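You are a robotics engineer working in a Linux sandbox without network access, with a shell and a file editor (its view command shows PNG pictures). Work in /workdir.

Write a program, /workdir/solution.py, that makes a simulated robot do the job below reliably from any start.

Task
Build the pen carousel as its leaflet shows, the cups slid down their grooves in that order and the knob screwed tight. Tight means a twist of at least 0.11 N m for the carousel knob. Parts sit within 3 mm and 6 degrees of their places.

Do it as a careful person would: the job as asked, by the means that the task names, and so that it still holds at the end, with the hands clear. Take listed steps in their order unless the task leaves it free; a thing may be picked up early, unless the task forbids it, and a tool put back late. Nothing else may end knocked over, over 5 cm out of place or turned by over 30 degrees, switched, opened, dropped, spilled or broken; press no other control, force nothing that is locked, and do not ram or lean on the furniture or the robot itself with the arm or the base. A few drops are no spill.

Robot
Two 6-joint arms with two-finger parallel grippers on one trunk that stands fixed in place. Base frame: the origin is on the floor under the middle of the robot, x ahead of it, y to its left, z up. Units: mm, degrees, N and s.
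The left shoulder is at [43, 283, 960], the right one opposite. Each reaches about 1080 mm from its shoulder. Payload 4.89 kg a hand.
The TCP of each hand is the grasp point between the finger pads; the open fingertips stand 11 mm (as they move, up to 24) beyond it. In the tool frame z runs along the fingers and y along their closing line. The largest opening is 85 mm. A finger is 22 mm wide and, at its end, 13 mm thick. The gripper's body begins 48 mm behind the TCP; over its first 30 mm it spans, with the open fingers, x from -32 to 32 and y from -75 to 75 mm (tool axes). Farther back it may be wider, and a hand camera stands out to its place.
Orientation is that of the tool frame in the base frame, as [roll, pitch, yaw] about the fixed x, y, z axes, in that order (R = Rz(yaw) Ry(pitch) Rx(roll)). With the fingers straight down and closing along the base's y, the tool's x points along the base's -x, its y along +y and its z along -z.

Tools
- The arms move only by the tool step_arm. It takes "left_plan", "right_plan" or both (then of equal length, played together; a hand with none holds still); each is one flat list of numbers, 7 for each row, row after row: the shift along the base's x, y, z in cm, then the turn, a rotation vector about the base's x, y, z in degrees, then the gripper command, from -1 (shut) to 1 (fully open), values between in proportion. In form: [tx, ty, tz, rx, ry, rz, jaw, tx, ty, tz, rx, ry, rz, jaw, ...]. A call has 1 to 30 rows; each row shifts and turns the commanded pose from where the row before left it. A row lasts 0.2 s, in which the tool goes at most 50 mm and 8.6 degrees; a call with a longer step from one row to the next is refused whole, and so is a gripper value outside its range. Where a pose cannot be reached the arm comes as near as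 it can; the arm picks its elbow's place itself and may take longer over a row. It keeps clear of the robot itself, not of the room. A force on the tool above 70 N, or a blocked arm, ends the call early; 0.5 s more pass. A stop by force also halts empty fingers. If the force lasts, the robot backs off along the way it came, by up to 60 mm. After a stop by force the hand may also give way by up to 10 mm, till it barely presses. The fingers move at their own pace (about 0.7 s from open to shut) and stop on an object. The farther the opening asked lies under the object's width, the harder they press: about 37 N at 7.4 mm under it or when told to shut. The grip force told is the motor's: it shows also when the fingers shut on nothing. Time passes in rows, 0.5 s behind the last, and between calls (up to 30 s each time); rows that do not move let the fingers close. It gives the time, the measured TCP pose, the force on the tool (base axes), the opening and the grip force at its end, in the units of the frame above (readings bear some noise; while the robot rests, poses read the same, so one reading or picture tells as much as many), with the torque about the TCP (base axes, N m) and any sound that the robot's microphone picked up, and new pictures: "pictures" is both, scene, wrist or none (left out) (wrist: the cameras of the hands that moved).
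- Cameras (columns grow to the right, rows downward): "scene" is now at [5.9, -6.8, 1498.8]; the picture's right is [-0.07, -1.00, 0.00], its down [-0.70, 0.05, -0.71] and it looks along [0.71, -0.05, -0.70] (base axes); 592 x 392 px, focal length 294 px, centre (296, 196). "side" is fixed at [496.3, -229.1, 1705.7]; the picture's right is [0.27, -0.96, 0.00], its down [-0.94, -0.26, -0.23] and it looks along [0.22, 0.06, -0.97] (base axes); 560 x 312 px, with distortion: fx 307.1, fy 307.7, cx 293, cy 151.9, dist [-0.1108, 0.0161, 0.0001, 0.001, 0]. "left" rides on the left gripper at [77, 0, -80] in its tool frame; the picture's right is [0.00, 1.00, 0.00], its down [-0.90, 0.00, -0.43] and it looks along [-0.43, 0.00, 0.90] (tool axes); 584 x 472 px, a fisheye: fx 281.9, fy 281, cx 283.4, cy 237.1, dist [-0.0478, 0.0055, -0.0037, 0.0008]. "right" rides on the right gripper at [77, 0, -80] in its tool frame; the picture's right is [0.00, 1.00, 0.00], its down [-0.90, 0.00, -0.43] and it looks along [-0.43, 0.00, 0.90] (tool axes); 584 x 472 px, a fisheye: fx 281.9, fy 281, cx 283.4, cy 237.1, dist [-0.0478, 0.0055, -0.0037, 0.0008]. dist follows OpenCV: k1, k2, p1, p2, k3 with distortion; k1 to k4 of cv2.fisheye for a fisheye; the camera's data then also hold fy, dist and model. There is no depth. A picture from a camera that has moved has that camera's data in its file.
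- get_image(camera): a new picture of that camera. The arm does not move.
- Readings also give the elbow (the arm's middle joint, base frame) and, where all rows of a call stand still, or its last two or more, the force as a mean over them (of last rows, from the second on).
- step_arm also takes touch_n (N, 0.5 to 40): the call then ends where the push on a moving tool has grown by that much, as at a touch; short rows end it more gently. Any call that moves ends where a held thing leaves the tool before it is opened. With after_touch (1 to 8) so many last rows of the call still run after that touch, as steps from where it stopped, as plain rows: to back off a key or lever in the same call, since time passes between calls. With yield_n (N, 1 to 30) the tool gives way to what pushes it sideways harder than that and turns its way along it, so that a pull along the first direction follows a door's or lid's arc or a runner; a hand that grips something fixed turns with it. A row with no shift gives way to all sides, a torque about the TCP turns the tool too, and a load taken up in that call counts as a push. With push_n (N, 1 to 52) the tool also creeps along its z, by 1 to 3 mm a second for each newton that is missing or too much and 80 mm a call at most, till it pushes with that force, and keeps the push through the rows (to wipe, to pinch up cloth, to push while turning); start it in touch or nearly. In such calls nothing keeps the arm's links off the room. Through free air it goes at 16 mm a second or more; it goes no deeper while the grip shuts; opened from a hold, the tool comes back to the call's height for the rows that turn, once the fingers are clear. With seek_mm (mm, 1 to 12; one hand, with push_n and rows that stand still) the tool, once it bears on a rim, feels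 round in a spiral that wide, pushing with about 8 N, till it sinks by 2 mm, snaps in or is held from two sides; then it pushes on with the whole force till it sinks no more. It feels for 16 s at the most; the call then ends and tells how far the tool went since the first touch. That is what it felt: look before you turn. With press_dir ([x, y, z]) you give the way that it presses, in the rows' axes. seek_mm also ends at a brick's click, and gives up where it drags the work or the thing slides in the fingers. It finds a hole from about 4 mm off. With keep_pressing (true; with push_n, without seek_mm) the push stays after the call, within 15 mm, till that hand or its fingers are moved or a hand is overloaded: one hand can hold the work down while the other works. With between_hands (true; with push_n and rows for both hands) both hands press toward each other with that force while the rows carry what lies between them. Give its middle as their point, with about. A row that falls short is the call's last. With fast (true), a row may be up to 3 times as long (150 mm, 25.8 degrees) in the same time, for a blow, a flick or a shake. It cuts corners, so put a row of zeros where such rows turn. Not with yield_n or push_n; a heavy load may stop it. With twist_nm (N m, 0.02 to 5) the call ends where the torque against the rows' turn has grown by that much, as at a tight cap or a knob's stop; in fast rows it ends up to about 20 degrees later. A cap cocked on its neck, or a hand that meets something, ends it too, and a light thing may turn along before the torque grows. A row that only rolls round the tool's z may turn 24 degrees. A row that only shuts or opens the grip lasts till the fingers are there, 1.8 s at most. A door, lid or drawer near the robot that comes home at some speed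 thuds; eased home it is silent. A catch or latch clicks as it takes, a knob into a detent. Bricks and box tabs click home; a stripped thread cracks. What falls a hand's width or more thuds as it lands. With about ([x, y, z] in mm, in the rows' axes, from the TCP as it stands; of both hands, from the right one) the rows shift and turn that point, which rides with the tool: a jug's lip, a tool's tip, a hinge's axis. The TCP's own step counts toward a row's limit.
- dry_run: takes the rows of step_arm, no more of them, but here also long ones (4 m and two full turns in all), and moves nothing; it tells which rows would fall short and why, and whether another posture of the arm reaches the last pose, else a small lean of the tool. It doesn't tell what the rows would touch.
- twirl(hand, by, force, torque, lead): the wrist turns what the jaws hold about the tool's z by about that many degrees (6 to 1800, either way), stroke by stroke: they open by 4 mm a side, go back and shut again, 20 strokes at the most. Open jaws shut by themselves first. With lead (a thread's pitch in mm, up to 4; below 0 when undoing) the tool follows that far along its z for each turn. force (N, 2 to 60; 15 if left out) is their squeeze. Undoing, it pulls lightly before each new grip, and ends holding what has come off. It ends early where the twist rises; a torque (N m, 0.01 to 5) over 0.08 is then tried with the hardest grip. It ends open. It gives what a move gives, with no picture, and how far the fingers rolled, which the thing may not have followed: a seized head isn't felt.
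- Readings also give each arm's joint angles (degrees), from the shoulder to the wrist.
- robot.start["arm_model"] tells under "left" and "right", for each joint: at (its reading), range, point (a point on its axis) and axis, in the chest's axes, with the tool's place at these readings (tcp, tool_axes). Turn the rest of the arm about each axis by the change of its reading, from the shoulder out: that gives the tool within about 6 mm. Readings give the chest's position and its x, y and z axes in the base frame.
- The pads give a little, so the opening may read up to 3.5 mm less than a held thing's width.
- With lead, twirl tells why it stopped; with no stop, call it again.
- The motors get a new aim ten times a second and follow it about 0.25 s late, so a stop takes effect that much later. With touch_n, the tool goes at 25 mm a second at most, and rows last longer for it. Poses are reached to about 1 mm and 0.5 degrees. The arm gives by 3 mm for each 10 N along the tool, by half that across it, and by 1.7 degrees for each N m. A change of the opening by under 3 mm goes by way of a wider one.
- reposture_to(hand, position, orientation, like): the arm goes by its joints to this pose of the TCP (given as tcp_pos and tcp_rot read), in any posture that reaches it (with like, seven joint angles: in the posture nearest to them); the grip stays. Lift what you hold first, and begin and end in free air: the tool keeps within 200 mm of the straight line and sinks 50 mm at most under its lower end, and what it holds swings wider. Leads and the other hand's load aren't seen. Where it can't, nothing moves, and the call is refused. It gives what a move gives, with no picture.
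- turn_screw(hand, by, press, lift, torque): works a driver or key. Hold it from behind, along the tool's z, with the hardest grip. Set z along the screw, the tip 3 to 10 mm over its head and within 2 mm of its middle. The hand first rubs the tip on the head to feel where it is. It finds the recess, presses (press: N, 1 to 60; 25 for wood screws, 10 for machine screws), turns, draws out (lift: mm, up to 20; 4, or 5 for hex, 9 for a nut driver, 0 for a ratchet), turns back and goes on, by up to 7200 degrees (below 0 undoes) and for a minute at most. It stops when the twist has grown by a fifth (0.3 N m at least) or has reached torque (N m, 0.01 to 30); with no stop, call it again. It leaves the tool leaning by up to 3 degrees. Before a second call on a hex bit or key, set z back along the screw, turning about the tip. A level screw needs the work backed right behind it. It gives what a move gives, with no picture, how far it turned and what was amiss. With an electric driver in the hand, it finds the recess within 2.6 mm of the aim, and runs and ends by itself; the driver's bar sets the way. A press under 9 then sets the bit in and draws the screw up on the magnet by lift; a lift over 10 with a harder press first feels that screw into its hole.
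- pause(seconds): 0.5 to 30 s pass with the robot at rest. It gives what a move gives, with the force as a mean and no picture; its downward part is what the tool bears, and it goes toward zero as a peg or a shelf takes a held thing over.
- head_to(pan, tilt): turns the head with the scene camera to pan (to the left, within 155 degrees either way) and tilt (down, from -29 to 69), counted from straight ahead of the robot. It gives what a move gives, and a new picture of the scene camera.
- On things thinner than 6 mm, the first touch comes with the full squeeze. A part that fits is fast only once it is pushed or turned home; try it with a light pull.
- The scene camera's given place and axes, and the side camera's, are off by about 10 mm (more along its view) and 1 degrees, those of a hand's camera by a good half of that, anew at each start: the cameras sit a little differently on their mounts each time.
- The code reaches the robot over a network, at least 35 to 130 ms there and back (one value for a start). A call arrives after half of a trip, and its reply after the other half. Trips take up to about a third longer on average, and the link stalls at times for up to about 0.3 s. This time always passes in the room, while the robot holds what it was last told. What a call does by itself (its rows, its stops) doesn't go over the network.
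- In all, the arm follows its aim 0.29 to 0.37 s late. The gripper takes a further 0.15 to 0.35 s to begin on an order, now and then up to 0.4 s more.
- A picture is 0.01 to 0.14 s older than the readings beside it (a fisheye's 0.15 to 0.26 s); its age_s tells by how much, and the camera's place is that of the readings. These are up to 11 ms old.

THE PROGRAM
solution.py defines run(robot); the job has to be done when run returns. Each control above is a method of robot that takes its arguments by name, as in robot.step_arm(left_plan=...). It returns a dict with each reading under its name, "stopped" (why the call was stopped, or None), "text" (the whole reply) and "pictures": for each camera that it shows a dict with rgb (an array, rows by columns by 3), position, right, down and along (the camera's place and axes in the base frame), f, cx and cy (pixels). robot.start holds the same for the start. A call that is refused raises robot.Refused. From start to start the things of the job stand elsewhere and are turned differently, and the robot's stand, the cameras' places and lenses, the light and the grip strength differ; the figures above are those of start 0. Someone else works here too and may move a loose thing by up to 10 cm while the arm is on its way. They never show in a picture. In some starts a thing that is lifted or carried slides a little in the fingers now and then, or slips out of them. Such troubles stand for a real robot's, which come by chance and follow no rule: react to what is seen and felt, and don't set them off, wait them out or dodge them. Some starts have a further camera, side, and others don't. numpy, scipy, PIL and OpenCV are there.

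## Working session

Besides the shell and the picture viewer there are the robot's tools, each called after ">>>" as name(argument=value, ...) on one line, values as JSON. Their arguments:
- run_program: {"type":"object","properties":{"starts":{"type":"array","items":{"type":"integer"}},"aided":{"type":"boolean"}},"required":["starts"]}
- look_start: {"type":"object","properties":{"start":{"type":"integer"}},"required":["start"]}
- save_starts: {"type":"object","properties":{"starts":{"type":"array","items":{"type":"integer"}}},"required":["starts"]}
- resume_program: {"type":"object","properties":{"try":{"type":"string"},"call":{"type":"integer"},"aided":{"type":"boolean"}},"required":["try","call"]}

Start 0 reads:
time: 0.0
left_tcp_pos: [614.8, 217.6, 1039.0]
left_tcp_rot: [180.0, 0.0, 179.9]
left_wrist_force: [-0.4, 0.2, 0.6]
left_moment: [0.01, 0.0, 0.0]
left_gripper_width: 85.1
left_grip_force: 0.0
left_joint angles: [6.9, 12.8, 0.0, 91.0, 103.8, 90.0, 6.9]
left_elbow: [153.3, 400.1, 1374.9]
right_tcp_pos: [605.6, -352.3, 1061.6]
right_tcp_rot: [180.0, 0.0, 179.9]
right_wrist_force: [-0.3, 0.0, 0.2]
right_moment: [0.0, -0.01, -0.02]
right_gripper_width: 85.2
right_grip_force: 0.0
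right_joint angles: [-7.0, 6.7, 0.0, 94.9, 101.6, 90.0, -7.0]
right_elbow: [110.5, -420.9, 1382.4]
chest position: [0.0, 0.0, 959.9]
chest axes: [[1.0, -0.0004, 0.0], [0.0004, 1.0, 0.0], [0.0, 0.0, 1.0]]
head pan, tilt: [-4.3, 44.8]
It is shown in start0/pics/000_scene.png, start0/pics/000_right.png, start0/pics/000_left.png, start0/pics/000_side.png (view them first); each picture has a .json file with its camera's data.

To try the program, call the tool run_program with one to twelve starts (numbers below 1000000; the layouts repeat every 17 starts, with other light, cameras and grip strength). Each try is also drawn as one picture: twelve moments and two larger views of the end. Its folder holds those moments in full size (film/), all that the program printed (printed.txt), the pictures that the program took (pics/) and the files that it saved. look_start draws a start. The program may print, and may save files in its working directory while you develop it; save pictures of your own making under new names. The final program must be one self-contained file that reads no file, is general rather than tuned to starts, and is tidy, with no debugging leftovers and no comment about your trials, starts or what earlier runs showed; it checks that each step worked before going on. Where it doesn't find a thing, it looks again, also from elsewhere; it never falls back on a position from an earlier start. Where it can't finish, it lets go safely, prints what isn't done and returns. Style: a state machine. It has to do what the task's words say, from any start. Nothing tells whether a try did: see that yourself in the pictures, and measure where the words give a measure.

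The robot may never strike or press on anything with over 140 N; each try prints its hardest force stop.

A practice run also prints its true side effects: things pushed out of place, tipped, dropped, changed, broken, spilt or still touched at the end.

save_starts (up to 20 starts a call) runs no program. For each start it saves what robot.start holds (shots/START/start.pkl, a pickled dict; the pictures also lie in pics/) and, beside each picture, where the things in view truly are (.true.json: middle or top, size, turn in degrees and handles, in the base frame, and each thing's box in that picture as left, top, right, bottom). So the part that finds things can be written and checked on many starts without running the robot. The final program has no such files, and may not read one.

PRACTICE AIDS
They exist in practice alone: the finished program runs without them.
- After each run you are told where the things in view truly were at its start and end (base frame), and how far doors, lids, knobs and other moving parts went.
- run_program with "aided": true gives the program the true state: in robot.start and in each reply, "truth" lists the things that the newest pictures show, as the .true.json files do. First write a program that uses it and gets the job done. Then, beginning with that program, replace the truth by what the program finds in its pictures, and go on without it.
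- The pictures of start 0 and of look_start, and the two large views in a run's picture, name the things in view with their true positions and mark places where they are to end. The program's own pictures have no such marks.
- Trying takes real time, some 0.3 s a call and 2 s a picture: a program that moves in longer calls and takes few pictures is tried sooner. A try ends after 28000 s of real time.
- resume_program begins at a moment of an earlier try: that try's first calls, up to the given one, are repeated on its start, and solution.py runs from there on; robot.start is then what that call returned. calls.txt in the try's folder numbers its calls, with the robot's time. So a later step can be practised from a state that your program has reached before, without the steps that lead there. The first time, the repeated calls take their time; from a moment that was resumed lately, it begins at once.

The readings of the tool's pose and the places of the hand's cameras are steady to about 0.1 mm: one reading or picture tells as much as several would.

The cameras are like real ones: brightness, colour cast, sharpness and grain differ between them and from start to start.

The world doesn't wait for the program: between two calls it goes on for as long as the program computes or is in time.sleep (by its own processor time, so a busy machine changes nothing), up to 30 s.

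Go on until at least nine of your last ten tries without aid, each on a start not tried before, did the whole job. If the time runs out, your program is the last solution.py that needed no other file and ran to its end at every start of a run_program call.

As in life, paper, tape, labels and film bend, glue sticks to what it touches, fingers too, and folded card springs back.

```bash
cd /workdir; ls -laR . | head -50; for f in start0/pics/*.json; do echo $f; cat $f; echo; done; nproc; free -g; python3 -c "import cv2, numpy, scipy, sys; print(cv2.__version__, numpy.__version__, scipy.__version__, sys.version)"
```

```text
.:
total 16
drwxr-xr-x  4 agent agent 4096 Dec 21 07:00 .
drwxr-xr-x 22 root  root  4096 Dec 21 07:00 ..
drwxr-xr-x  2 agent agent 4096 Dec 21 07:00 pics
drwxr-xr-x  3 agent agent 4096 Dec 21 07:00 start0

./pics:
total 8
drwxr-xr-x 2 agent agent 4096 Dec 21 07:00 .
drwxr-xr-x 4 agent agent 4096 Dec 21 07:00 ..

./start0:
total 12
drwxr-xr-x 3 agent agent 4096 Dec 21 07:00 .
drwxr-xr-x 4 agent agent 4096 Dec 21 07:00 ..
drwxr-xr-x 2 agent agent 4096 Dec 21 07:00 pics

./start0/pics:
total 1216
drwxr-xr-x 2 agent agent   4096 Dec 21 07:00 .
drwxr-xr-x 3 agent agent   4096 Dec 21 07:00 ..
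-rw-r--r-- 1 agent agent    265 Jan  1  1970 000_left.json
-rw-r--r-- 1 agent agent 342905 Jan  1  1970 000_left.png
-rw-r--r-- 1 agent agent    266 Jan  1  1970 000_right.json
-rw-r--r-- 1 agent agent 331275 Jan  1  1970 000_right.png
-rw-r--r-- 1 agent agent    192 Jan  1  1970 000_scene.json
-rw-r--r-- 1 agent agent 304945 Jan  1  1970 000_scene.png
-rw-r--r-- 1 agent agent    274 Jan  1  1970 000_side.json
-rw-r--r-- 1 agent agent 235008 Jan  1  1970 000_side.png
start0/pics/000_left.json
{"position": [538.2, 217.6, 1118.4], "right": [0.003, 1.0, 0.0002], "down": [0.9028, -0.0029, 0.43], "along": [0.43, -0.001, -0.9028], "f": 281.9, "cx": 283.4, "cy": 237.1, "fy": 281.0, "dist": [-0.0478, 0.0055, -0.0037, 0.0008], "model": "fisheye", "age_s": 0.181}
start0/pics/000_right.json
{"position": [529.1, -352.2, 1142.6], "right": [0.003, 1.0, 0.0003], "down": [0.9029, -0.0028, 0.43], "along": [0.43, -0.001, -0.9029], "f": 281.9, "cx": 283.4, "cy": 237.1, "fy": 281.0, "dist": [-0.0478, 0.0055, -0.0037, 0.0008], "model": "fisheye", "age_s": 0.222}
start0/pics/000_scene.json
{"position": [5.9, -6.8, 1498.8], "right": [-0.0749, -0.9972, 0.0], "down": [-0.7023, 0.0528, -0.7099], "along": [0.708, -0.0532, -0.7043], "f": 294.0, "cx": 296.0, "cy": 196.0, "age_s": 0.02}
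start0/pics/000_side.json
{"position": [496.3, -229.1, 1705.7], "right": [0.2703, -0.9628, 0.0], "down": [-0.9364, -0.2629, -0.2323], "along": [0.2236, 0.0628, -0.9727], "f": 307.1, "cx": 293.0, "cy": 151.9, "fy": 307.7, "dist": [-0.1108, 0.0161, 0.0001, 0.001, 0], "model": "radial", "age_s": 0.035}
2
               total        used        free      shared  buff/cache   available
Mem:               3           0           3           0           0           3
Swap:              0           0           0
4.12.0 2.3.5 1.16.1 3.13.15 (main, Aug  5 2026, 12:25:43) [GCC 15.3.0]
```

View /workdir/start0/pics/000_scene.png

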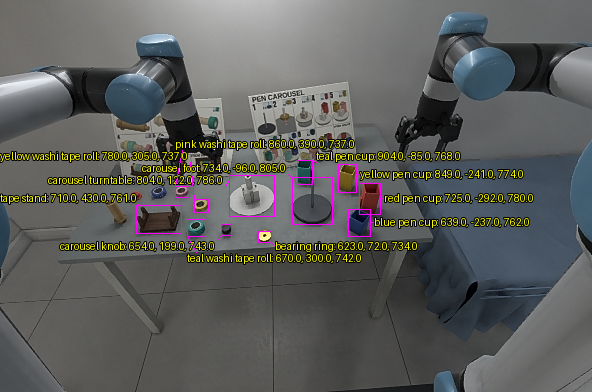

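View /workdir/start0/pics/000_right.png

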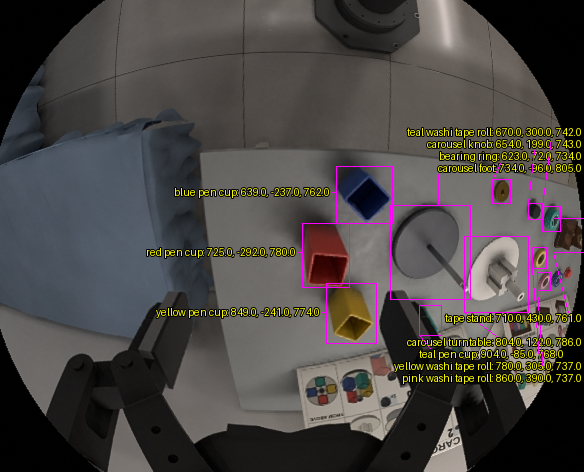

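View /workdir/start0/pics/000_left.png

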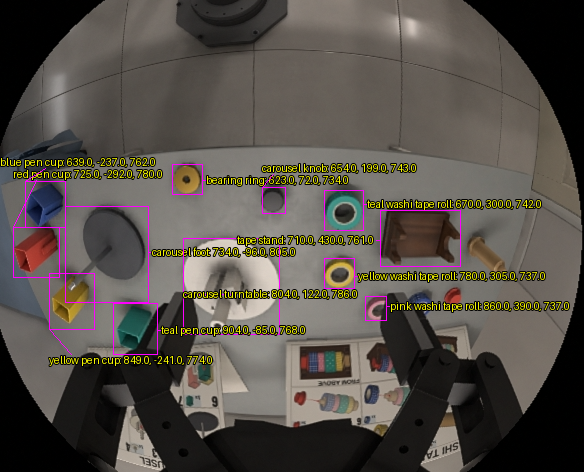

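View /workdir/start0/pics/000_side.png

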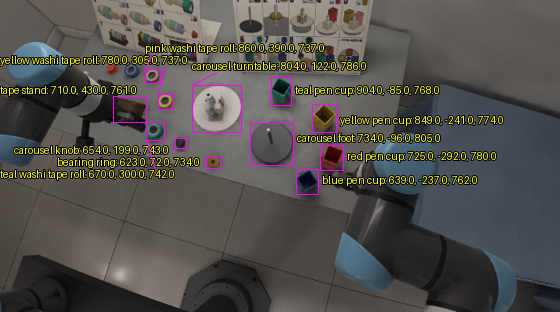

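>>> save_starts(starts=[0,1,2,3,4,5,6,7,8,9,10,11,12,13,14,15,16])

```text
shots/0: start.pkl, pics/000_scene.true.json, pics/000_right.true.json, pics/000_left.true.json, pics/000_side.true.json
shots/1: start.pkl, pics/000_scene.true.json, pics/000_right.true.json, pics/000_left.true.json, pics/000_side.true.json
shots/2: start.pkl, pics/000_scene.true.json, pics/000_right.true.json, pics/000_left.true.json, pics/000_side.true.json
shots/3: start.pkl, pics/000_scene.true.json, pics/000_right.true.json, pics/000_left.true.json, pics/000_side.true.json
shots/4: start.pkl, pics/000_scene.true.json, pics/000_right.true.json, pics/000_left.true.json, pics/000_side.true.json
shots/5: start.pkl, pics/000_scene.true.json, pics/000_right.true.json, pics/000_left.true.json, pics/000_side.true.json
shots/6: start.pkl, pics/000_scene.true.json, pics/000_right.true.json, pics/000_left.true.json, pics/000_side.true.json
shots/7: start.pkl, pics/000_scene.true.json, pics/000_right.true.json, pics/000_left.true.json, pics/000_side.true.json
shots/8: start.pkl, pics/000_scene.true.json, pics/000_right.true.json, pics/000_left.true.json, pics/000_side.true.json
shots/9: start.pkl, pics/000_scene.true.json, pics/000_right.true.json, pics/000_left.true.json, pics/000_side.true.json
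shots/10: start.pkl, pics/000_scene.true.json, pics/000_right.true.json, pics/000_left.true.json, pics/000_side.true.json
shots/11: start.pkl, pics/000_scene.true.json, pics/000_right.true.json, pics/000_left.true.json, pics/000_side.true.json
shots/12: start.pkl, pics/000_scene.true.json, pics/000_right.true.json, pics/000_left.true.json, pics/000_side.true.json
shots/13: start.pkl, pics/000_scene.true.json, pics/000_right.true.json, pics/000_left.true.json, pics/000_side.true.json
shots/14: start.pkl, pics/000_scene.true.json, pics/000_right.true.json, pics/000_left.true.json, pics/000_side.true.json
shots/15: start.pkl, pics/000_scene.true.json, pics/000_right.true.json, pics/000_left.true.json, pics/000_side.true.json
shots/16: start.pkl, pics/000_scene.true.json, pics/000_right.true.json, pics/000_left.true.json, pics/000_side.true.json
```

```bash
cd /workdir; ls -R shots/0; cat shots/0/pics/000_scene.true.json; echo; python3 -c "
import pickle
d=pickle.load(open('shots/0/start.pkl','rb'))
for k,v in d.items():
    if k=='pictures':
        for c,p in v.items(): print(c,{kk:(vv if kk!='rgb' else vv.shape) for kk,vv in p.items()})
    else: print(k,repr(v))
"
```

```text
shots/0:
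pics
start.pkl

shots/0/pics:
000_left.json
000_left.png
000_left.true.json
000_right.json
000_right.png
000_right.true.json
000_scene.json
000_scene.png
000_scene.true.json
000_side.json
000_side.png
000_side.true.json
{"time_s": 0.0, "things": [{"name": "carousel foot", "centre": [734.0, -96.0, 805.0], "size": [138.0, 138.0, 151.0], "yaw": -98.0, "tilt": 0, "foot_top_z": [730.0, 881.0], "box": [292, 177, 332, 224]}, {"name": "bearing ring", "centre": [623.0, 72.0, 734.0], "size": [41.0, 41.0, 9.0], "yaw": -10.0, "tilt": 0, "foot_top_z": [730.0, 739.0], "box": [258, 231, 271, 242]}, {"name": "carousel turntable", "centre": [804.0, 122.0, 786.0], "size": [165.0, 165.0, 112.0], "yaw": -73.0, "tilt": 0, "foot_top_z": [730.0, 842.0], "box": [229, 175, 274, 216]}, {"name": "red pen cup", "centre": [725.0, -292.0, 780.0], "size": [56.0, 50.0, 100.0], "yaw": -96.0, "tilt": 0, "foot_top_z": [730.0, 830.0], "box": [359, 183, 380, 214]}, {"name": "yellow pen cup", "centre": [849.0, -241.0, 774.0], "size": [56.0, 50.0, 88.0], "yaw": 151.0, "tilt": 0, "foot_top_z": [730.0, 818.0], "box": [338, 164, 356, 192]}, {"name": "teal pen cup", "centre": [904.0, -85.0, 768.0], "size": [56.0, 50.0, 76.0], "yaw": 76.0, "tilt": 0, "foot_top_z": [730.0, 806.0], "box": [297, 160, 312, 184]}, {"name": "blue pen cup", "centre": [639.0, -237.0, 762.0], "size": [56.0, 50.0, 64.0], "yaw": -132.0, "tilt": 0, "foot_top_z": [730.0, 794.0], "box": [348, 209, 370, 236]}, {"name": "carousel knob", "centre": [654.0, 199.0, 743.0], "size": [31.0, 31.0, 26.0], "yaw": 172.0, "tilt": 0, "foot_top_z": [730.0, 755.0], "box": [221, 224, 231, 235]}, {"name": "teal washi tape roll", "centre": [670.0, 300.0, 742.0], "size": [51.0, 51.0, 25.0], "yaw": -90.0, "tilt": 0, "foot_top_z": [730.0, 755.0], "box": [187, 219, 205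, 236]}, {"name": "yellow washi tape roll", "centre": [780.0, 305.0, 737.0], "size": [47.0, 47.0, 15.0], "yaw": -90.0, "tilt": 0, "foot_top_z": [730.0, 745.0], "box": [194, 199, 208, 212]}, {"name": "tape stand", "centre": [710.0, 430.0, 761.0], "size": [116.0, 80.0, 62.0], "yaw": -90.0, "tilt": 0, "foot_top_z": [730.0, 792.0], "box": [136, 205, 181, 233]}, {"name": "pink washi tape roll", "centre": [860.0, 390.0, 737.0], "size": [45.0, 45.0, 15.0], "yaw": -90.0, "tilt": 0, "foot_top_z": [730.0, 745.0], "box": [175, 186, 189, 197]}]}
stopped None
text 'time: 0.0\nleft_tcp_pos: [614.8, 217.6, 1039.0]\nleft_tcp_rot: [180.0, 0.0, 179.9]\nleft_wrist_force: [-0.4, 0.2, 0.6]\nleft_moment: [0.01, 0.0, 0.0]\nleft_gripper_width: 85.1\nleft_grip_force: 0.0\nleft_joint angles: [6.9, 12.8, 0.0, 91.0, 103.8, 90.0, 6.9]\nleft_elbow: [153.3, 400.1, 1374.9]\nright_tcp_pos: [605.6, -352.3, 1061.6]\nright_tcp_rot: [180.0, 0.0, 179.9]\nright_wrist_force: [-0.3, 0.0, 0.2]\nright_moment: [0.0, -0.01, -0.02]\nright_gripper_width: 85.2\nright_grip_force: 0.0\nright_joint angles: [-7.0, 6.7, 0.0, 94.9, 101.6, 90.0, -7.0]\nright_elbow: [110.5, -420.9, 1382.4]\nchest position: [0.0, 0.0, 959.9]\nchest axes: [[1.0, -0.0004, 0.0], [0.0004, 1.0, 0.0], [0.0, 0.0, 1.0]]\nhead pan, tilt: [-4.3, 44.8]'
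time 0.0
left_tcp_pos [614.8, 217.6, 1039.0]
left_tcp_rot [180.0, 0.0, 179.9]
left_wrist_force [-0.4, 0.2, 0.6]
left_moment [0.01, 0.0, 0.0]
left_gripper_width 85.1
left_grip_force 0.0
left_joint angles [6.9, 12.8, 0.0, 91.0, 103.8, 90.0, 6.9]
left_elbow [153.3, 400.1, 1374.9]
right_tcp_pos [605.6, -352.3, 1061.6]
right_tcp_rot [180.0, 0.0, 179.9]
right_wrist_force [-0.3, 0.0, 0.2]
right_moment [0.0, -0.01, -0.02]
right_gripper_width 85.2
right_grip_force 0.0
right_joint angles [-7.0, 6.7, 0.0, 94.9, 101.6, 90.0, -7.0]
right_elbow [110.5, -420.9, 1382.4]
chest position [0.0, 0.0, 959.9]
chest axes [[1.0, -0.0004, 0.0], [0.0004, 1.0, 0.0], [0.0, 0.0, 1.0]]
head pan, tilt [-4.3, 44.8]
scene {'position': array([   5.9,   -6.8, 1498.8]), 'right': array([-0.0749, -0.9972,  0.    ]), 'down': array([-0.7023,  0.0528, -0.7099]), 'along': array([ 0.708 , -0.0532, -0.7043]), 'f': 294.0, 'cx': 296.0, 'cy': 196.0, 'age_s': 0.02, 'rgb': (392, 592, 3)}
right {'position': array([ 529.1, -352.2, 1142.6]), 'right': array([3.e-03, 1.e+00, 3.e-04]), 'down': array([ 0.9029, -0.0028,  0.43  ]), 'along': array([ 0.43  , -0.001 , -0.9029]), 'f': 281.9, 'cx': 283.4, 'cy': 237.1, 'fy': 281.0, 'dist': array([-0.0478,  0.0055, -0.0037,  0.0008]), 'model': 'fisheye', 'age_s': 0.222, 'rgb': (472, 584, 3)}
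left {'position': array([ 538.2,  217.6, 1118.4]), 'right': array([3.e-03, 1.e+00, 2.e-04]), 'down': array([ 0.9028, -0.0029,  0.43  ]), 'along': array([ 0.43  , -0.001 , -0.9028]), 'f': 281.9, 'cx': 283.4, 'cy': 237.1, 'fy': 281.0, 'dist': array([-0.0478,  0.0055, -0.0037,  0.0008]), 'model': 'fisheye', 'age_s': 0.181, 'rgb': (472, 584, 3)}
side {'position': array([ 496.3, -229.1, 1705.7]), 'right': array([ 0.2703, -0.9628,  0.    ]), 'down': array([-0.9364, -0.2629, -0.2323]), 'along': array([ 0.2236,  0.0628, -0.9727]), 'f': 307.1, 'cx': 293.0, 'cy': 151.9, 'fy': 307.7, 'dist': array([-1.108e-01,  1.610e-02,  1.000e-04,  1.000e-03,  0.000e+00]), 'model': 'radial', 'age_s': 0.035, 'rgb': (312, 560, 3)}
arm_model {'left': {'at': [6.9, 12.81, 0.0, 90.98, 103.8, 90.0, 6.88], 'range': [[-170.0, 170.0], [-95.0, 112.0], [0.0, 0.0], [2.0, 164.0], [-66.0, 273.0], [-170.0, 170.0], [-175.0, 175.0]], 'point': [[60.0, 420.0, 0.0], [43.4, 283.0, 0.0], [43.4, 283.0, 0.0], [152.7, 401.7, 414.4], [530.7, 356.0, 320.9], [515.4, 229.9, 320.9], [614.7, 217.9, 220.9]], 'axis': [[0.0, 0.0, -1.0], [0.1202, 0.9927, 0.0], [0.0, 0.0, 0.0], [0.1202, 0.9927, 0.0], [-0.1202, -0.9927, 0.0], [0.9927, -0.1202, 0.0], [0.0, 0.0, 1.0]], 'slides': [False, False, False, False, False, False, False], 'tcp': [614.7, 217.8, 78.9], 'tool_axes': [[-1.0, 0.0005, 0.0], [0.0005, 1.0, 0.0], [0.0, 0.0, -1.0]]}, 'right': {'at': [-6.99, 6.66, 0.0, 94.9, 101.56, 90.01, -6.96], 'range': [[-170.0, 170.0], [-95.0, 112.0], [0.0, 0.0], [2.0, 164.0], [-66.0, 273.0], [-170.0, 170.0], [-175.0, 175.0]], 'point': [[60.0, -420.0, 0.0], [76.8, -283.0, 0.0], [76.8, -283.0, 0.0], [109.8, -419.1, 422.1], [491.0, -465.8, 343.6], [506.4, -339.7, 343.6], [605.7, -351.9, 243.6]], 'axis': [[0.0, 0.0, 1.0], [0.1217, 0.9926, 0.0], [0.0, 0.0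, 0.0], [0.1217, 0.9926, 0.0], [-0.1217, -0.9926, 0.0], [-0.9926, 0.1217, -0.0001], [0.0001, -0.0002, -1.0]], 'slides': [False, False, False, False, False, False, False], 'tcp': [605.7, -351.9, 101.6], 'tool_axes': [[-1.0, 0.0005, -0.0001], [0.0005, 1.0, -0.0002], [0.0001, -0.0002, -1.0]]}}
```

```bash
cd /workdir; mkdir -p dev; cat > dev/ov.py <<'E'
import pickle, json, numpy as np, cv2
from PIL import Image
for s in range(17):
    d=pickle.load(open(f'shots/{s}/start.pkl','rb'))
    print('==',s,d['left_tcp_pos'],d['right_tcp_pos'],d['head pan, tilt'],d['chest position'],list(d['pictures']), d['pictures']['scene']['position'], d['pictures']['scene']['f'], d['pictures']['left']['f'])
    T={}
    for c in d['pictures']:
        for t in json.load(open(f'shots/{s}/pics/000_{c}.true.json'))['things']: T[t['name']]=t
    for n,t in sorted(T.items()): print('   ',n,t['centre'],t['size'],t['yaw'],t['tilt'],t.get('foot_top_z'))
ims=[np.array(Image.open(f'shots/{s}/pics/000_scene.png').convert('RGB')) for s in range(17)]
ims.append(ims[0]*0)
for k in range(2):
    Image.fromarray(np.vstack([np.hstack(ims[k*9+i*3:k*9+i*3+3]) for i in range(3)])).save(f'dev/scenes{k}.png')
E
python3 dev/ov.py
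```

```text
== 0 [614.8, 217.6, 1039.0] [605.6, -352.3, 1061.6] [-4.3, 44.8] [0.0, 0.0, 959.9] ['scene', 'right', 'left', 'side'] [   5.9   -6.8 1498.8] 294.0 281.9
    bearing ring [623.0, 72.0, 734.0] [41.0, 41.0, 9.0] -10.0 0 [730.0, 739.0]
    blue pen cup [639.0, -237.0, 762.0] [56.0, 50.0, 64.0] -132.0 0 [730.0, 794.0]
    carousel foot [734.0, -96.0, 805.0] [138.0, 138.0, 151.0] -98.0 0 [730.0, 881.0]
    carousel knob [654.0, 199.0, 743.0] [31.0, 31.0, 26.0] 172.0 0 [730.0, 755.0]
    carousel turntable [804.0, 122.0, 786.0] [165.0, 165.0, 112.0] -73.0 0 [730.0, 842.0]
    pink washi tape roll [860.0, 390.0, 737.0] [45.0, 45.0, 15.0] -90.0 0 [730.0, 745.0]
    red pen cup [725.0, -292.0, 780.0] [56.0, 50.0, 100.0] -96.0 0 [730.0, 830.0]
    tape stand [710.0, 430.0, 761.0] [116.0, 80.0, 62.0] -90.0 0 [730.0, 792.0]
    teal pen cup [904.0, -85.0, 768.0] [56.0, 50.0, 76.0] 76.0 0 [730.0, 806.0]
    teal washi tape roll [670.0, 300.0, 742.0] [51.0, 51.0, 25.0] -90.0 0 [730.0, 755.0]
    yellow pen cup [849.0, -241.0, 774.0] [56.0, 50.0, 88.0] 151.0 0 [730.0, 818.0]
    yellow washi tape roll [780.0, 305.0, 737.0] [47.0, 47.0, 15.0] -90.0 0 [730.0, 745.0]
== 1 [605.9, 169.5, 988.5] [637.7, -339.0, 981.1] [-3.0, 44.7] [0.0, -0.0, 959.9] ['scene', 'right', 'left', 'side'] [   6.2   -4.9 1498.9] 260.5 281.9
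    bearing ring [617.0, -29.0, 734.0] [41.0, 41.0, 9.0] 50.0 0 [730.0, 739.0]
    blue pen cup [892.0, -335.0, 762.0] [56.0, 50.0, 64.0] -179.0 0 [730.0, 794.0]
    carousel foot [753.0, -27.0, 805.0] [138.0, 138.0, 151.0] -94.0 0 [730.0, 881.0]
    carousel knob [695.0, 158.0, 743.0] [31.0, 31.0, 26.0] -102.0 0 [730.0, 755.0]
    carousel turntable [833.0, 172.0, 786.0] [165.0, 165.0, 112.0] -89.0 0 [730.0, 842.0]
    pink washi tape roll [860.0, 390.0, 737.0] [45.0, 45.0, 15.0] -90.0 0 [730.0, 745.0]
    red pen cup [661.0, -270.0, 780.0] [56.0, 50.0, 100.0] 118.0 0 [730.0, 830.0]
    tape stand [710.0, 430.0, 761.0] [116.0, 80.0, 62.0] -90.0 0 [730.0, 792.0]
    teal pen cup [804.0, -166.0, 768.0] [56.0, 50.0, 76.0] 174.0 0 [730.0, 806.0]
    teal washi tape roll [670.0, 300.0, 742.0] [51.0, 51.0, 25.0] -90.0 0 [730.0, 755.0]
    yellow pen cup [639.0, -179.0, 774.0] [56.0, 50.0, 88.0] 109.0 0 [730.0, 818.0]
    yellow washi tape roll [780.0, 305.0, 737.0] [47.0, 47.0, 15.0] -90.0 0 [730.0, 745.0]
== 2 [544.4, 134.1, 1053.5] [647.1, -326.5, 1036.4] [-3.1, 43.9] [0.1, 0.0, 960.0] ['scene', 'right', 'left', 'side'] [   6.9   -5.1 1500.2] 244.1 281.9
    bearing ring [768.0, -205.0, 734.0] [41.0, 41.0, 9.0] -56.0 0 [730.0, 739.0]
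    blue pen cup [834.0, -301.0, 762.0] [56.0, 50.0, 64.0] 10.0 0 [730.0, 794.0]
    carousel foot [757.0, -63.0, 805.0] [138.0, 138.0, 151.0] -87.0 0 [730.0, 881.0]
    carousel knob [682.0, 63.0, 743.0] [31.0, 31.0, 26.0] 87.0 0 [730.0, 755.0]
    carousel turntable [821.0, 136.0, 786.0] [165.0, 165.0, 112.0] -72.0 0 [730.0, 842.0]
    red pen cup [669.0, -271.0, 780.0] [56.0, 50.0, 100.0] 169.0 0 [730.0, 830.0]
    teal pen cup [910.0, -135.0, 768.0] [56.0, 50.0, 76.0] -108.0 0 [730.0, 806.0]
    teal washi tape roll [670.0, 300.0, 742.0] [51.0, 51.0, 25.0] -90.0 0 [730.0, 755.0]
    yellow pen cup [644.0, -190.0, 774.0] [56.0, 50.0, 88.0] -94.0 0 [730.0, 818.0]
    yellow washi tape roll [780.0, 305.0, 737.0] [47.0, 47.0, 15.0] -90.0 0 [730.0, 745.0]
== 3 [568.8, 179.7, 1020.2] [539.8, -392.2, 1078.4] [-7.4, 45.2] [0.0, -0.2, 960.1] ['scene', 'right', 'left', 'side'] [   5.1  -11.8 1498.1] 258.4 281.9
    bearing ring [650.0, 62.0, 734.0] [41.0, 41.0, 9.0] -102.0 0 [730.0, 739.0]
    blue pen cup [647.0, -297.0, 762.0] [56.0, 50.0, 64.0] -112.0 0 [730.0, 794.0]
    carousel foot [730.0, -60.0, 805.0] [138.0, 138.0, 151.0] -90.0 0 [730.0, 881.0]
    carousel knob [850.0, -27.0, 743.0] [31.0, 31.0, 26.0] -13.0 0 [730.0, 755.0]
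    carousel turntable [794.0, 136.0, 786.0] [165.0, 165.0, 112.0] -87.0 0 [730.0, 842.0]
    red pen cup [745.0, -305.0, 780.0] [56.0, 50.0, 100.0] 29.0 0 [730.0, 830.0]
    tape stand [710.0, 430.0, 761.0] [116.0, 80.0, 62.0] -90.0 0 [730.0, 792.0]
    teal pen cup [848.0, -152.0, 768.0] [56.0, 50.0, 76.0] -10.0 0 [730.0, 806.0]
    teal washi tape roll [670.0, 300.0, 742.0] [51.0, 51.0, 25.0] -90.0 0 [730.0, 755.0]
    yellow pen cup [736.0, -195.0, 774.0] [56.0, 50.0, 88.0] -98.0 0 [730.0, 818.0]
    yellow washi tape roll [780.0, 305.0, 737.0] [47.0, 47.0, 15.0] -90.0 0 [730.0, 745.0]
== 4 [547.5, 120.1, 982.5] [524.7, -330.0, 976.5] [5.9, 34.7] [-0.1, -0.1, 959.9] ['scene', 'right', 'left', 'side'] [  14.2   10.3 1515.7] 275.3 281.9
    bearing ring [892.0, -99.0, 734.0] [41.0, 41.0, 9.0] 97.0 0 [730.0, 739.0]
    blue pen cup [856.0, -186.0, 762.0] [56.0, 50.0, 64.0] 7.0 0 [730.0, 794.0]
    carousel foot [709.0, -62.0, 805.0] [138.0, 138.0, 151.0] -86.0 0 [730.0, 881.0]
    carousel knob [878.0, 86.0, 743.0] [31.0, 31.0, 26.0] 51.0 0 [730.0, 755.0]
    carousel turntable [751.0, 125.0, 786.0] [165.0, 165.0, 112.0] -95.0 0 [730.0, 842.0]
    red pen cup [665.0, -233.0, 780.0] [56.0, 50.0, 100.0] 69.0 0 [730.0, 830.0]
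    tape stand [710.0, 430.0, 761.0] [116.0, 80.0, 62.0] -90.0 0 [730.0, 792.0]
    teal pen cup [834.0, -352.0, 768.0] [56.0, 50.0, 76.0] 75.0 0 [730.0, 806.0]
    teal washi tape roll [670.0, 300.0, 742.0] [51.0, 51.0, 25.0] -90.0 0 [730.0, 755.0]
    yellow pen cup [764.0, -247.0, 774.0] [56.0, 50.0, 88.0] -77.0 0 [730.0, 818.0]
    yellow washi tape roll [780.0, 305.0, 737.0] [47.0, 47.0, 15.0] -90.0 0 [730.0, 745.0]
== 5 [537.6, 158.4, 1013.0] [635.0, -311.2, 972.9] [-4.8, 45.5] [-0.0, 0.0, 960.0] ['scene', 'right', 'left', 'side'] [   5.1   -7.6 1497.5] 278.7 281.9
    bearing ring [619.0, 23.0, 734.0] [41.0, 41.0, 9.0] 37.0 0 [730.0, 739.0]
    blue pen cup [683.0, -212.0, 762.0] [56.0, 50.0, 64.0] 177.0 0 [730.0, 794.0]
    carousel foot [765.0, -78.0, 805.0] [138.0, 138.0, 151.0] -105.0 0 [730.0, 881.0]
    carousel knob [593.0, 218.0, 743.0] [31.0, 31.0, 26.0] 59.0 0 [730.0, 755.0]
    carousel turntable [782.0, 121.0, 786.0] [165.0, 165.0, 112.0] -98.0 0 [730.0, 842.0]
    red pen cup [791.0, -388.0, 780.0] [56.0, 50.0, 100.0] 141.0 0 [730.0, 830.0]
    tape stand [710.0, 430.0, 761.0] [116.0, 80.0, 62.0] -90.0 0 [730.0, 792.0]
    teal pen cup [790.0, -264.0, 768.0] [56.0, 50.0, 76.0] -155.0 0 [730.0, 806.0]
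    teal washi tape roll [670.0, 300.0, 742.0] [51.0, 51.0, 25.0] -90.0 0 [730.0, 755.0]
    yellow pen cup [898.0, -248.0, 774.0] [56.0, 50.0, 88.0] 34.0 0 [730.0, 818.0]
    yellow washi tape roll [780.0, 305.0, 737.0] [47.0, 47.0, 15.0] -90.0 0 [730.0, 745.0]
== 6 [548.4, 115.7, 1027.8] [508.9, -234.8, 1062.0] [-6.6, 41.4] [-0.0, 0.2, 960.0] ['scene', 'right', 'left', 'side'] [   8.7  -11.  1504.2] 248.1 281.9
    bearing ring [726.0, 42.0, 734.0] [41.0, 41.0, 9.0] 86.0 0 [730.0, 739.0]
    blue pen cup [800.0, -254.0, 762.0] [56.0, 50.0, 64.0] -111.0 0 [730.0, 794.0]
    carousel foot [842.0, -115.0, 805.0] [138.0, 138.0, 151.0] -90.0 0 [730.0, 881.0]
    carousel knob [797.0, 118.0, 743.0] [31.0, 31.0, 26.0] 96.0 0 [730.0, 755.0]
    carousel turntable [918.0, 68.0, 786.0] [165.0, 165.0, 112.0] -85.0 0 [730.0, 842.0]
    red pen cup [791.0, -375.0, 780.0] [56.0, 50.0, 100.0] 133.0 0 [730.0, 830.0]
    teal pen cup [895.0, -256.0, 768.0] [56.0, 50.0, 76.0] -159.0 0 [730.0, 806.0]
    teal washi tape roll [770.0, 250.0, 742.0] [51.0, 51.0, 25.0] -90.0 0 [730.0, 755.0]
    yellow pen cup [712.0, -117.0, 774.0] [56.0, 50.0, 88.0] -172.0 0 [730.0, 818.0]
== 7 [588.1, 235.6, 1051.8] [607.6, -285.3, 1064.5] [-1.1, 44.1] [0.1, -0.0, 960.2] ['scene', 'right', 'left', 'side'] [   6.8   -1.9 1499.7] 272.6 281.9
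    bearing ring [849.0, -10.0, 734.0] [41.0, 41.0, 9.0] 91.0 0 [730.0, 739.0]
    blue pen cup [612.0, -5.0, 762.0] [56.0, 50.0, 64.0] 83.0 0 [730.0, 794.0]
    carousel foot [742.0, -74.0, 805.0] [138.0, 138.0, 151.0] -91.0 0 [730.0, 881.0]
    carousel knob [641.0, 213.0, 743.0] [31.0, 31.0, 26.0] -39.0 0 [730.0, 755.0]
    carousel turntable [795.0, 143.0, 786.0] [165.0, 165.0, 112.0] 64.0 0 [730.0, 842.0]
    pink washi tape roll [860.0, 390.0, 737.0] [45.0, 45.0, 15.0] -90.0 0 [730.0, 745.0]
    red pen cup [823.0, -341.0, 780.0] [56.0, 50.0, 100.0] -112.0 0 [730.0, 830.0]
    tape stand [710.0, 430.0, 761.0] [116.0, 80.0, 62.0] -90.0 0 [730.0, 792.0]
    teal pen cup [889.0, -159.0, 768.0] [56.0, 50.0, 76.0] 133.0 0 [730.0, 806.0]
    teal washi tape roll [670.0, 300.0, 742.0] [51.0, 51.0, 25.0] -90.0 0 [730.0, 755.0]
    yellow pen cup [718.0, -216.0, 774.0] [56.0, 50.0, 88.0] -9.0 0 [730.0, 818.0]
    yellow washi tape roll [780.0, 305.0, 737.0] [47.0, 47.0, 15.0] -90.0 0 [730.0, 745.0]
== 8 [625.6, 197.5, 1035.6] [501.3, -357.8, 1062.2] [-5.0, 43.4] [0.0, 0.0, 959.9] ['scene', 'right', 'left', 'side'] [   7.2   -8.1 1500.9] 286.5 281.9
    bearing ring [636.0, -55.0, 734.0] [41.0, 41.0, 9.0] 85.0 0 [730.0, 739.0]
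    blue pen cup [744.0, -417.0, 762.0] [56.0, 50.0, 64.0] -102.0 0 [730.0, 794.0]
    blue washi tape roll [860.0, 425.0, 740.0] [49.0, 49.0, 20.0] -90.0 0 [730.0, 750.0]
    carousel foot [839.0, -121.0, 805.0] [138.0, 138.0, 151.0] 56.0 0 [730.0, 881.0]
    carousel knob [625.0, 52.0, 743.0] [31.0, 31.0, 26.0] 110.0 0 [730.0, 755.0]
    carousel turntable [841.0, 130.0, 786.0] [165.0, 165.0, 112.0] -180.0 0 [730.0, 842.0]
    pink washi tape roll [860.0, 340.0, 737.0] [45.0, 45.0, 15.0] -90.0 0 [730.0, 745.0]
    red pen cup [800.0, -279.0, 780.0] [56.0, 50.0, 100.0] -41.0 0 [730.0, 830.0]
    tape spindle [730.0, 520.0, 783.0] [40.0, 40.0, 107.0] -90.0 0 [730.0, 837.0]
    tape stand [710.0, 380.0, 761.0] [116.0, 80.0, 62.0] -90.0 0 [730.0, 792.0]
    teal pen cup [900.0, -453.0, 768.0] [56.0, 50.0, 76.0] 68.0 0 [730.0, 806.0]
    teal washi tape roll [670.0, 250.0, 742.0] [51.0, 51.0, 25.0] -90.0 0 [730.0, 755.0]
    yellow pen cup [664.0, -208.0, 774.0] [56.0, 50.0, 88.0] -49.0 0 [730.0, 818.0]
    yellow washi tape roll [780.0, 255.0, 737.0] [47.0, 47.0, 15.0] -90.0 0 [730.0, 745.0]
== 9 [686.4, 216.1, 990.8] [552.8, -306.8, 1028.4] [-4.7, 44.8] [0.1, 0.0, 959.9] ['scene', 'right', 'left', 'side'] [   5.9   -7.6 1498.7] 240.1 281.9
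    bearing ring [628.0, 76.0, 734.0] [41.0, 41.0, 9.0] -78.0 0 [730.0, 739.0]
    blue pen cup [835.0, -217.0, 762.0] [56.0, 50.0, 64.0] 79.0 0 [730.0, 794.0]
    blue washi tape roll [860.0, 475.0, 740.0] [49.0, 49.0, 20.0] -90.0 0 [730.0, 750.0]
    carousel foot [749.0, -46.0, 805.0] [138.0, 138.0, 151.0] -80.0 0 [730.0, 881.0]
    carousel knob [665.0, 211.0, 743.0] [31.0, 31.0, 26.0] -113.0 0 [730.0, 755.0]
    carousel turntable [798.0, 149.0, 786.0] [165.0, 165.0, 112.0] -96.0 0 [730.0, 842.0]
    pink washi tape roll [860.0, 390.0, 737.0] [45.0, 45.0, 15.0] -90.0 0 [730.0, 745.0]
    red pen cup [881.0, -9.0, 780.0] [56.0, 50.0, 100.0] -48.0 0 [730.0, 830.0]
    tape spindle [730.0, 570.0, 783.0] [40.0, 40.0, 107.0] -90.0 0 [730.0, 837.0]
    tape stand [710.0, 430.0, 761.0] [116.0, 80.0, 62.0] -90.0 0 [730.0, 792.0]
    tape stand leaflet [1039.0, 430.0, 863.0] [420.0, 193.0, 265.0] -90.0 0 [730.0, 995.0]
    teal pen cup [655.0, -261.0, 768.0] [56.0, 50.0, 76.0] -99.0 0 [730.0, 806.0]
    teal washi tape roll [670.0, 300.0, 742.0] [51.0, 51.0, 25.0] -90.0 0 [730.0, 755.0]
    yellow pen cup [787.0, -333.0, 774.0] [56.0, 50.0, 88.0] 29.0 0 [730.0, 818.0]
    yellow washi tape roll [780.0, 305.0, 737.0] [47.0, 47.0, 15.0] -90.0 0 [730.0, 745.0]
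== 10 [542.7, 140.2, 1011.6] [677.1, -323.4, 999.5] [-4.0, 43.6] [-0.1, 0.0, 959.9] ['scene', 'right', 'left', 'side'] [   7.1   -6.6 1500.6] 241.9 281.9
    bearing ring [637.0, 21.0, 734.0] [41.0, 41.0, 9.0] 153.0 0 [730.0, 739.0]
    blue pen cup [691.0, -302.0, 762.0] [56.0, 50.0, 64.0] 156.0 0 [730.0, 794.0]
    carousel foot [845.0, -143.0, 805.0] [138.0, 138.0, 151.0] -67.0 0 [730.0, 881.0]
    carousel knob [640.0, 223.0, 743.0] [31.0, 31.0, 26.0] -158.0 0 [730.0, 755.0]
    carousel turntable [782.0, 84.0, 786.0] [165.0, 165.0, 112.0] -74.0 0 [730.0, 842.0]
    red pen cup [837.0, -307.0, 780.0] [56.0, 50.0, 100.0] -60.0 0 [730.0, 830.0]
    tape stand [710.0, 430.0, 761.0] [116.0, 80.0, 62.0] -90.0 0 [730.0, 792.0]
    teal pen cup [674.0, -198.0, 768.0] [56.0, 50.0, 76.0] 72.0 0 [730.0, 806.0]
    teal washi tape roll [670.0, 300.0, 742.0] [51.0, 51.0, 25.0] -90.0 0 [730.0, 755.0]
    yellow pen cup [627.0, 129.0, 774.0] [56.0, 50.0, 88.0] 10.0 0 [730.0, 818.0]
    yellow washi tape roll [780.0, 305.0, 737.0] [47.0, 47.0, 15.0] -90.0 0 [730.0, 745.0]
== 11 [598.8, 179.2, 1013.3] [536.3, -309.0, 1027.3] [-3.5, 44.4] [0.0, -0.0, 960.1] ['scene', 'right', 'left', 'side'] [   6.4   -5.6 1499.4] 226.4 281.9
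    bearing ring [717.0, -248.0, 734.0] [41.0, 41.0, 9.0] -177.0 0 [730.0, 739.0]
    blue pen cup [641.0, -254.0, 762.0] [56.0, 50.0, 64.0] 120.0 0 [730.0, 794.0]
    carousel foot [662.0, -70.0, 805.0] [138.0, 138.0, 151.0] 33.0 0 [730.0, 881.0]
    carousel knob [665.0, 179.0, 743.0] [31.0, 31.0, 26.0] -122.0 0 [730.0, 755.0]
    carousel turntable [813.0, 152.0, 786.0] [165.0, 165.0, 112.0] -158.0 0 [730.0, 842.0]
    pink washi tape roll [860.0, 390.0, 737.0] [45.0, 45.0, 15.0] -90.0 0 [730.0, 745.0]
    red pen cup [829.0, -117.0, 780.0] [56.0, 50.0, 100.0] -110.0 0 [730.0, 830.0]
    tape stand [710.0, 430.0, 761.0] [116.0, 80.0, 62.0] -90.0 0 [730.0, 792.0]
    teal pen cup [805.0, -310.0, 768.0] [56.0, 50.0, 76.0] -131.0 0 [730.0, 806.0]
    teal washi tape roll [670.0, 300.0, 742.0] [51.0, 51.0, 25.0] -90.0 0 [730.0, 755.0]
    yellow pen cup [903.0, -223.0, 774.0] [56.0, 50.0, 88.0] 104.0 0 [730.0, 818.0]
    yellow washi tape roll [780.0, 305.0, 737.0] [47.0, 47.0, 15.0] -90.0 0 [730.0, 745.0]
== 12 [638.7, 136.8, 1056.2] [544.9, -408.5, 1020.7] [-10.8, 45.1] [-0.0, 0.2, 960.0] ['scene', 'right', 'left', 'side'] [   4.3  -17.2 1498.2] 289.1 281.9
    bearing ring [906.0, -113.0, 734.0] [41.0, 41.0, 9.0] -145.0 0 [730.0, 739.0]
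    blue pen cup [737.0, -398.0, 762.0] [56.0, 50.0, 64.0] 9.0 0 [730.0, 794.0]
    carousel foot [730.0, -60.0, 805.0] [138.0, 138.0, 151.0] -90.0 0 [730.0, 881.0]
    carousel knob [625.0, 6.0, 743.0] [31.0, 31.0, 26.0] 180.0 0 [730.0, 755.0]
    carousel turntable [841.0, 122.0, 786.0] [165.0, 165.0, 112.0] -91.0 0 [730.0, 842.0]
    red pen cup [652.0, -367.0, 780.0] [56.0, 50.0, 100.0] 61.0 0 [730.0, 830.0]
    tape stand [710.0, 430.0, 761.0] [116.0, 80.0, 62.0] -90.0 0 [730.0, 792.0]
    teal pen cup [855.0, -203.0, 768.0] [56.0, 50.0, 76.0] -77.0 0 [730.0, 806.0]
    teal washi tape roll [670.0, 300.0, 742.0] [51.0, 51.0, 25.0] -90.0 0 [730.0, 755.0]
    yellow pen cup [660.0, -226.0, 774.0] [56.0, 50.0, 88.0] -62.0 0 [730.0, 818.0]
    yellow washi tape roll [780.0, 305.0, 737.0] [47.0, 47.0, 15.0] -90.0 0 [730.0, 745.0]
== 13 [552.8, 92.1, 1053.0] [512.7, -427.6, 1068.9] [-10.4, 42.0] [-0.0, -0.1, 960.1] ['scene', 'right', 'left', 'side'] [   7.3  -17.1 1503.3] 297.6 281.9
    bearing ring [952.0, -19.0, 734.0] [41.0, 41.0, 9.0] -2.0 0 [730.0, 739.0]
    blue pen cup [827.0, -346.0, 762.0] [56.0, 50.0, 64.0] 80.0 0 [730.0, 794.0]
    carousel foot [790.0, -99.0, 805.0] [138.0, 138.0, 151.0] 63.0 0 [730.0, 881.0]
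    carousel knob [738.0, 128.0, 743.0] [31.0, 31.0, 26.0] 104.0 0 [730.0, 755.0]
    carousel turntable [874.0, 106.0, 786.0] [165.0, 165.0, 112.0] 177.0 0 [730.0, 842.0]
    red pen cup [851.0, -259.0, 780.0] [56.0, 50.0, 100.0] 66.0 0 [730.0, 830.0]
    teal pen cup [934.0, -356.0, 768.0] [56.0, 50.0, 76.0] -83.0 0 [730.0, 806.0]
    teal washi tape roll [720.0, 300.0, 742.0] [51.0, 51.0, 25.0] -90.0 0 [730.0, 755.0]
    yellow pen cup [735.0, -391.0, 774.0] [56.0, 50.0, 88.0] 110.0 0 [730.0, 818.0]
== 14 [554.9, 210.0, 1020.2] [648.6, -393.2, 1035.7] [-1.3, 44.6] [0.1, -0.1, 960.1] ['scene', 'right', 'left', 'side'] [   6.3   -2.1 1499. ] 238.5 281.9
    bearing ring [665.0, 204.0, 734.0] [41.0, 41.0, 9.0] -91.0 0 [730.0, 739.0]
    blue pen cup [721.0, -306.0, 762.0] [56.0, 50.0, 64.0] -7.0 0 [730.0, 794.0]
    carousel foot [743.0, -62.0, 805.0] [138.0, 138.0, 151.0] 2.0 0 [730.0, 881.0]
    carousel knob [603.0, 41.0, 743.0] [31.0, 31.0, 26.0] 115.0 0 [730.0, 755.0]
    carousel turntable [815.0, 135.0, 786.0] [165.0, 165.0, 112.0] -70.0 0 [730.0, 842.0]
    red pen cup [895.0, -30.0, 780.0] [56.0, 50.0, 100.0] 17.0 0 [730.0, 830.0]
    tape stand [710.0, 430.0, 761.0] [116.0, 80.0, 62.0] -90.0 0 [730.0, 792.0]
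    teal pen cup [878.0, -159.0, 768.0] [56.0, 50.0, 76.0] -161.0 0 [730.0, 806.0]
    teal washi tape roll [670.0, 300.0, 742.0] [51.0, 51.0, 25.0] -90.0 0 [730.0, 755.0]
    yellow pen cup [737.0, -224.0, 774.0] [56.0, 50.0, 88.0] 43.0 0 [730.0, 818.0]
    yellow washi tape roll [780.0, 305.0, 737.0] [47.0, 47.0, 15.0] -90.0 0 [730.0, 745.0]
== 15 [632.6, 258.5, 984.8] [684.0, -293.1, 993.0] [-10.0, 30.5] [-0.2, 0.2, 960.0] ['scene', 'right', 'left', 'side'] [  15.7  -18.  1523.2] 252.7 281.9
    bearing ring [719.0, -61.0, 734.0] [41.0, 41.0, 9.0] 63.0 0 [730.0, 739.0]
    blue pen cup [746.0, -331.0, 762.0] [56.0, 50.0, 64.0] 108.0 0 [730.0, 794.0]
    carousel foot [889.0, -59.0, 805.0] [138.0, 138.0, 151.0] 93.0 0 [730.0, 881.0]
    carousel knob [750.0, 109.0, 743.0] [31.0, 31.0, 26.0] -175.0 0 [730.0, 755.0]
    carousel turntable [907.0, 149.0, 786.0] [165.0, 165.0, 112.0] -75.0 0 [730.0, 842.0]
    pink washi tape roll [960.0, 390.0, 737.0] [45.0, 45.0, 15.0] -90.0 0 [730.0, 745.0]
    red pen cup [991.0, -202.0, 780.0] [56.0, 50.0, 100.0] 123.0 0 [730.0, 830.0]
    tape spindle [830.0, 570.0, 783.0] [40.0, 40.0, 107.0] -90.0 0 [730.0, 837.0]
    tape stand [810.0, 430.0, 761.0] [116.0, 80.0, 62.0] -90.0 0 [730.0, 792.0]
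    teal pen cup [780.0, -186.0, 768.0] [56.0, 50.0, 76.0] 33.0 0 [730.0, 806.0]
    teal washi tape roll [770.0, 300.0, 742.0] [51.0, 51.0, 25.0] -90.0 0 [730.0, 755.0]
    yellow pen cup [739.0, 39.0, 774.0] [56.0, 50.0, 88.0] 69.0 0 [730.0, 818.0]
    yellow washi tape roll [880.0, 305.0, 737.0] [47.0, 47.0, 15.0] -90.0 0 [730.0, 745.0]
== 16 [546.5, 124.5, 1045.6] [497.1, -337.4, 1017.0] [-8.5, 42.5] [-0.0, -0.1, 960.1] ['scene', 'right', 'left', 'side'] [   7.3  -13.9 1502.4] 231.5 281.9
    bearing ring [922.0, -201.0, 734.0] [41.0, 41.0, 9.0] 134.0 0 [730.0, 739.0]
    blue pen cup [692.0, -325.0, 762.0] [56.0, 50.0, 64.0] -59.0 0 [730.0, 794.0]
    carousel foot [749.0, -197.0, 805.0] [138.0, 138.0, 151.0] -95.0 0 [730.0, 881.0]
    carousel knob [695.0, 115.0, 743.0] [31.0, 31.0, 26.0] 147.0 0 [730.0, 755.0]
    carousel turntable [846.0, 67.0, 786.0] [165.0, 165.0, 112.0] 3.0 0 [730.0, 842.0]
    red pen cup [781.0, -416.0, 780.0] [56.0, 50.0, 100.0] 122.0 0 [730.0, 830.0]
    tape stand [760.0, 330.0, 761.0] [116.0, 80.0, 62.0] -90.0 0 [730.0, 792.0]
    teal pen cup [670.0, 2.0, 768.0] [56.0, 50.0, 76.0] 81.0 0 [730.0, 806.0]
    teal washi tape roll [720.0, 200.0, 742.0] [51.0, 51.0, 25.0] -90.0 0 [730.0, 755.0]
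    yellow pen cup [912.0, -308.0, 774.0] [56.0, 50.0, 88.0] -6.0 0 [730.0, 818.0]
    yellow washi tape roll [830.0, 205.0, 737.0] [47.0, 47.0, 15.0] -90.0 0 [730.0, 745.0]
```

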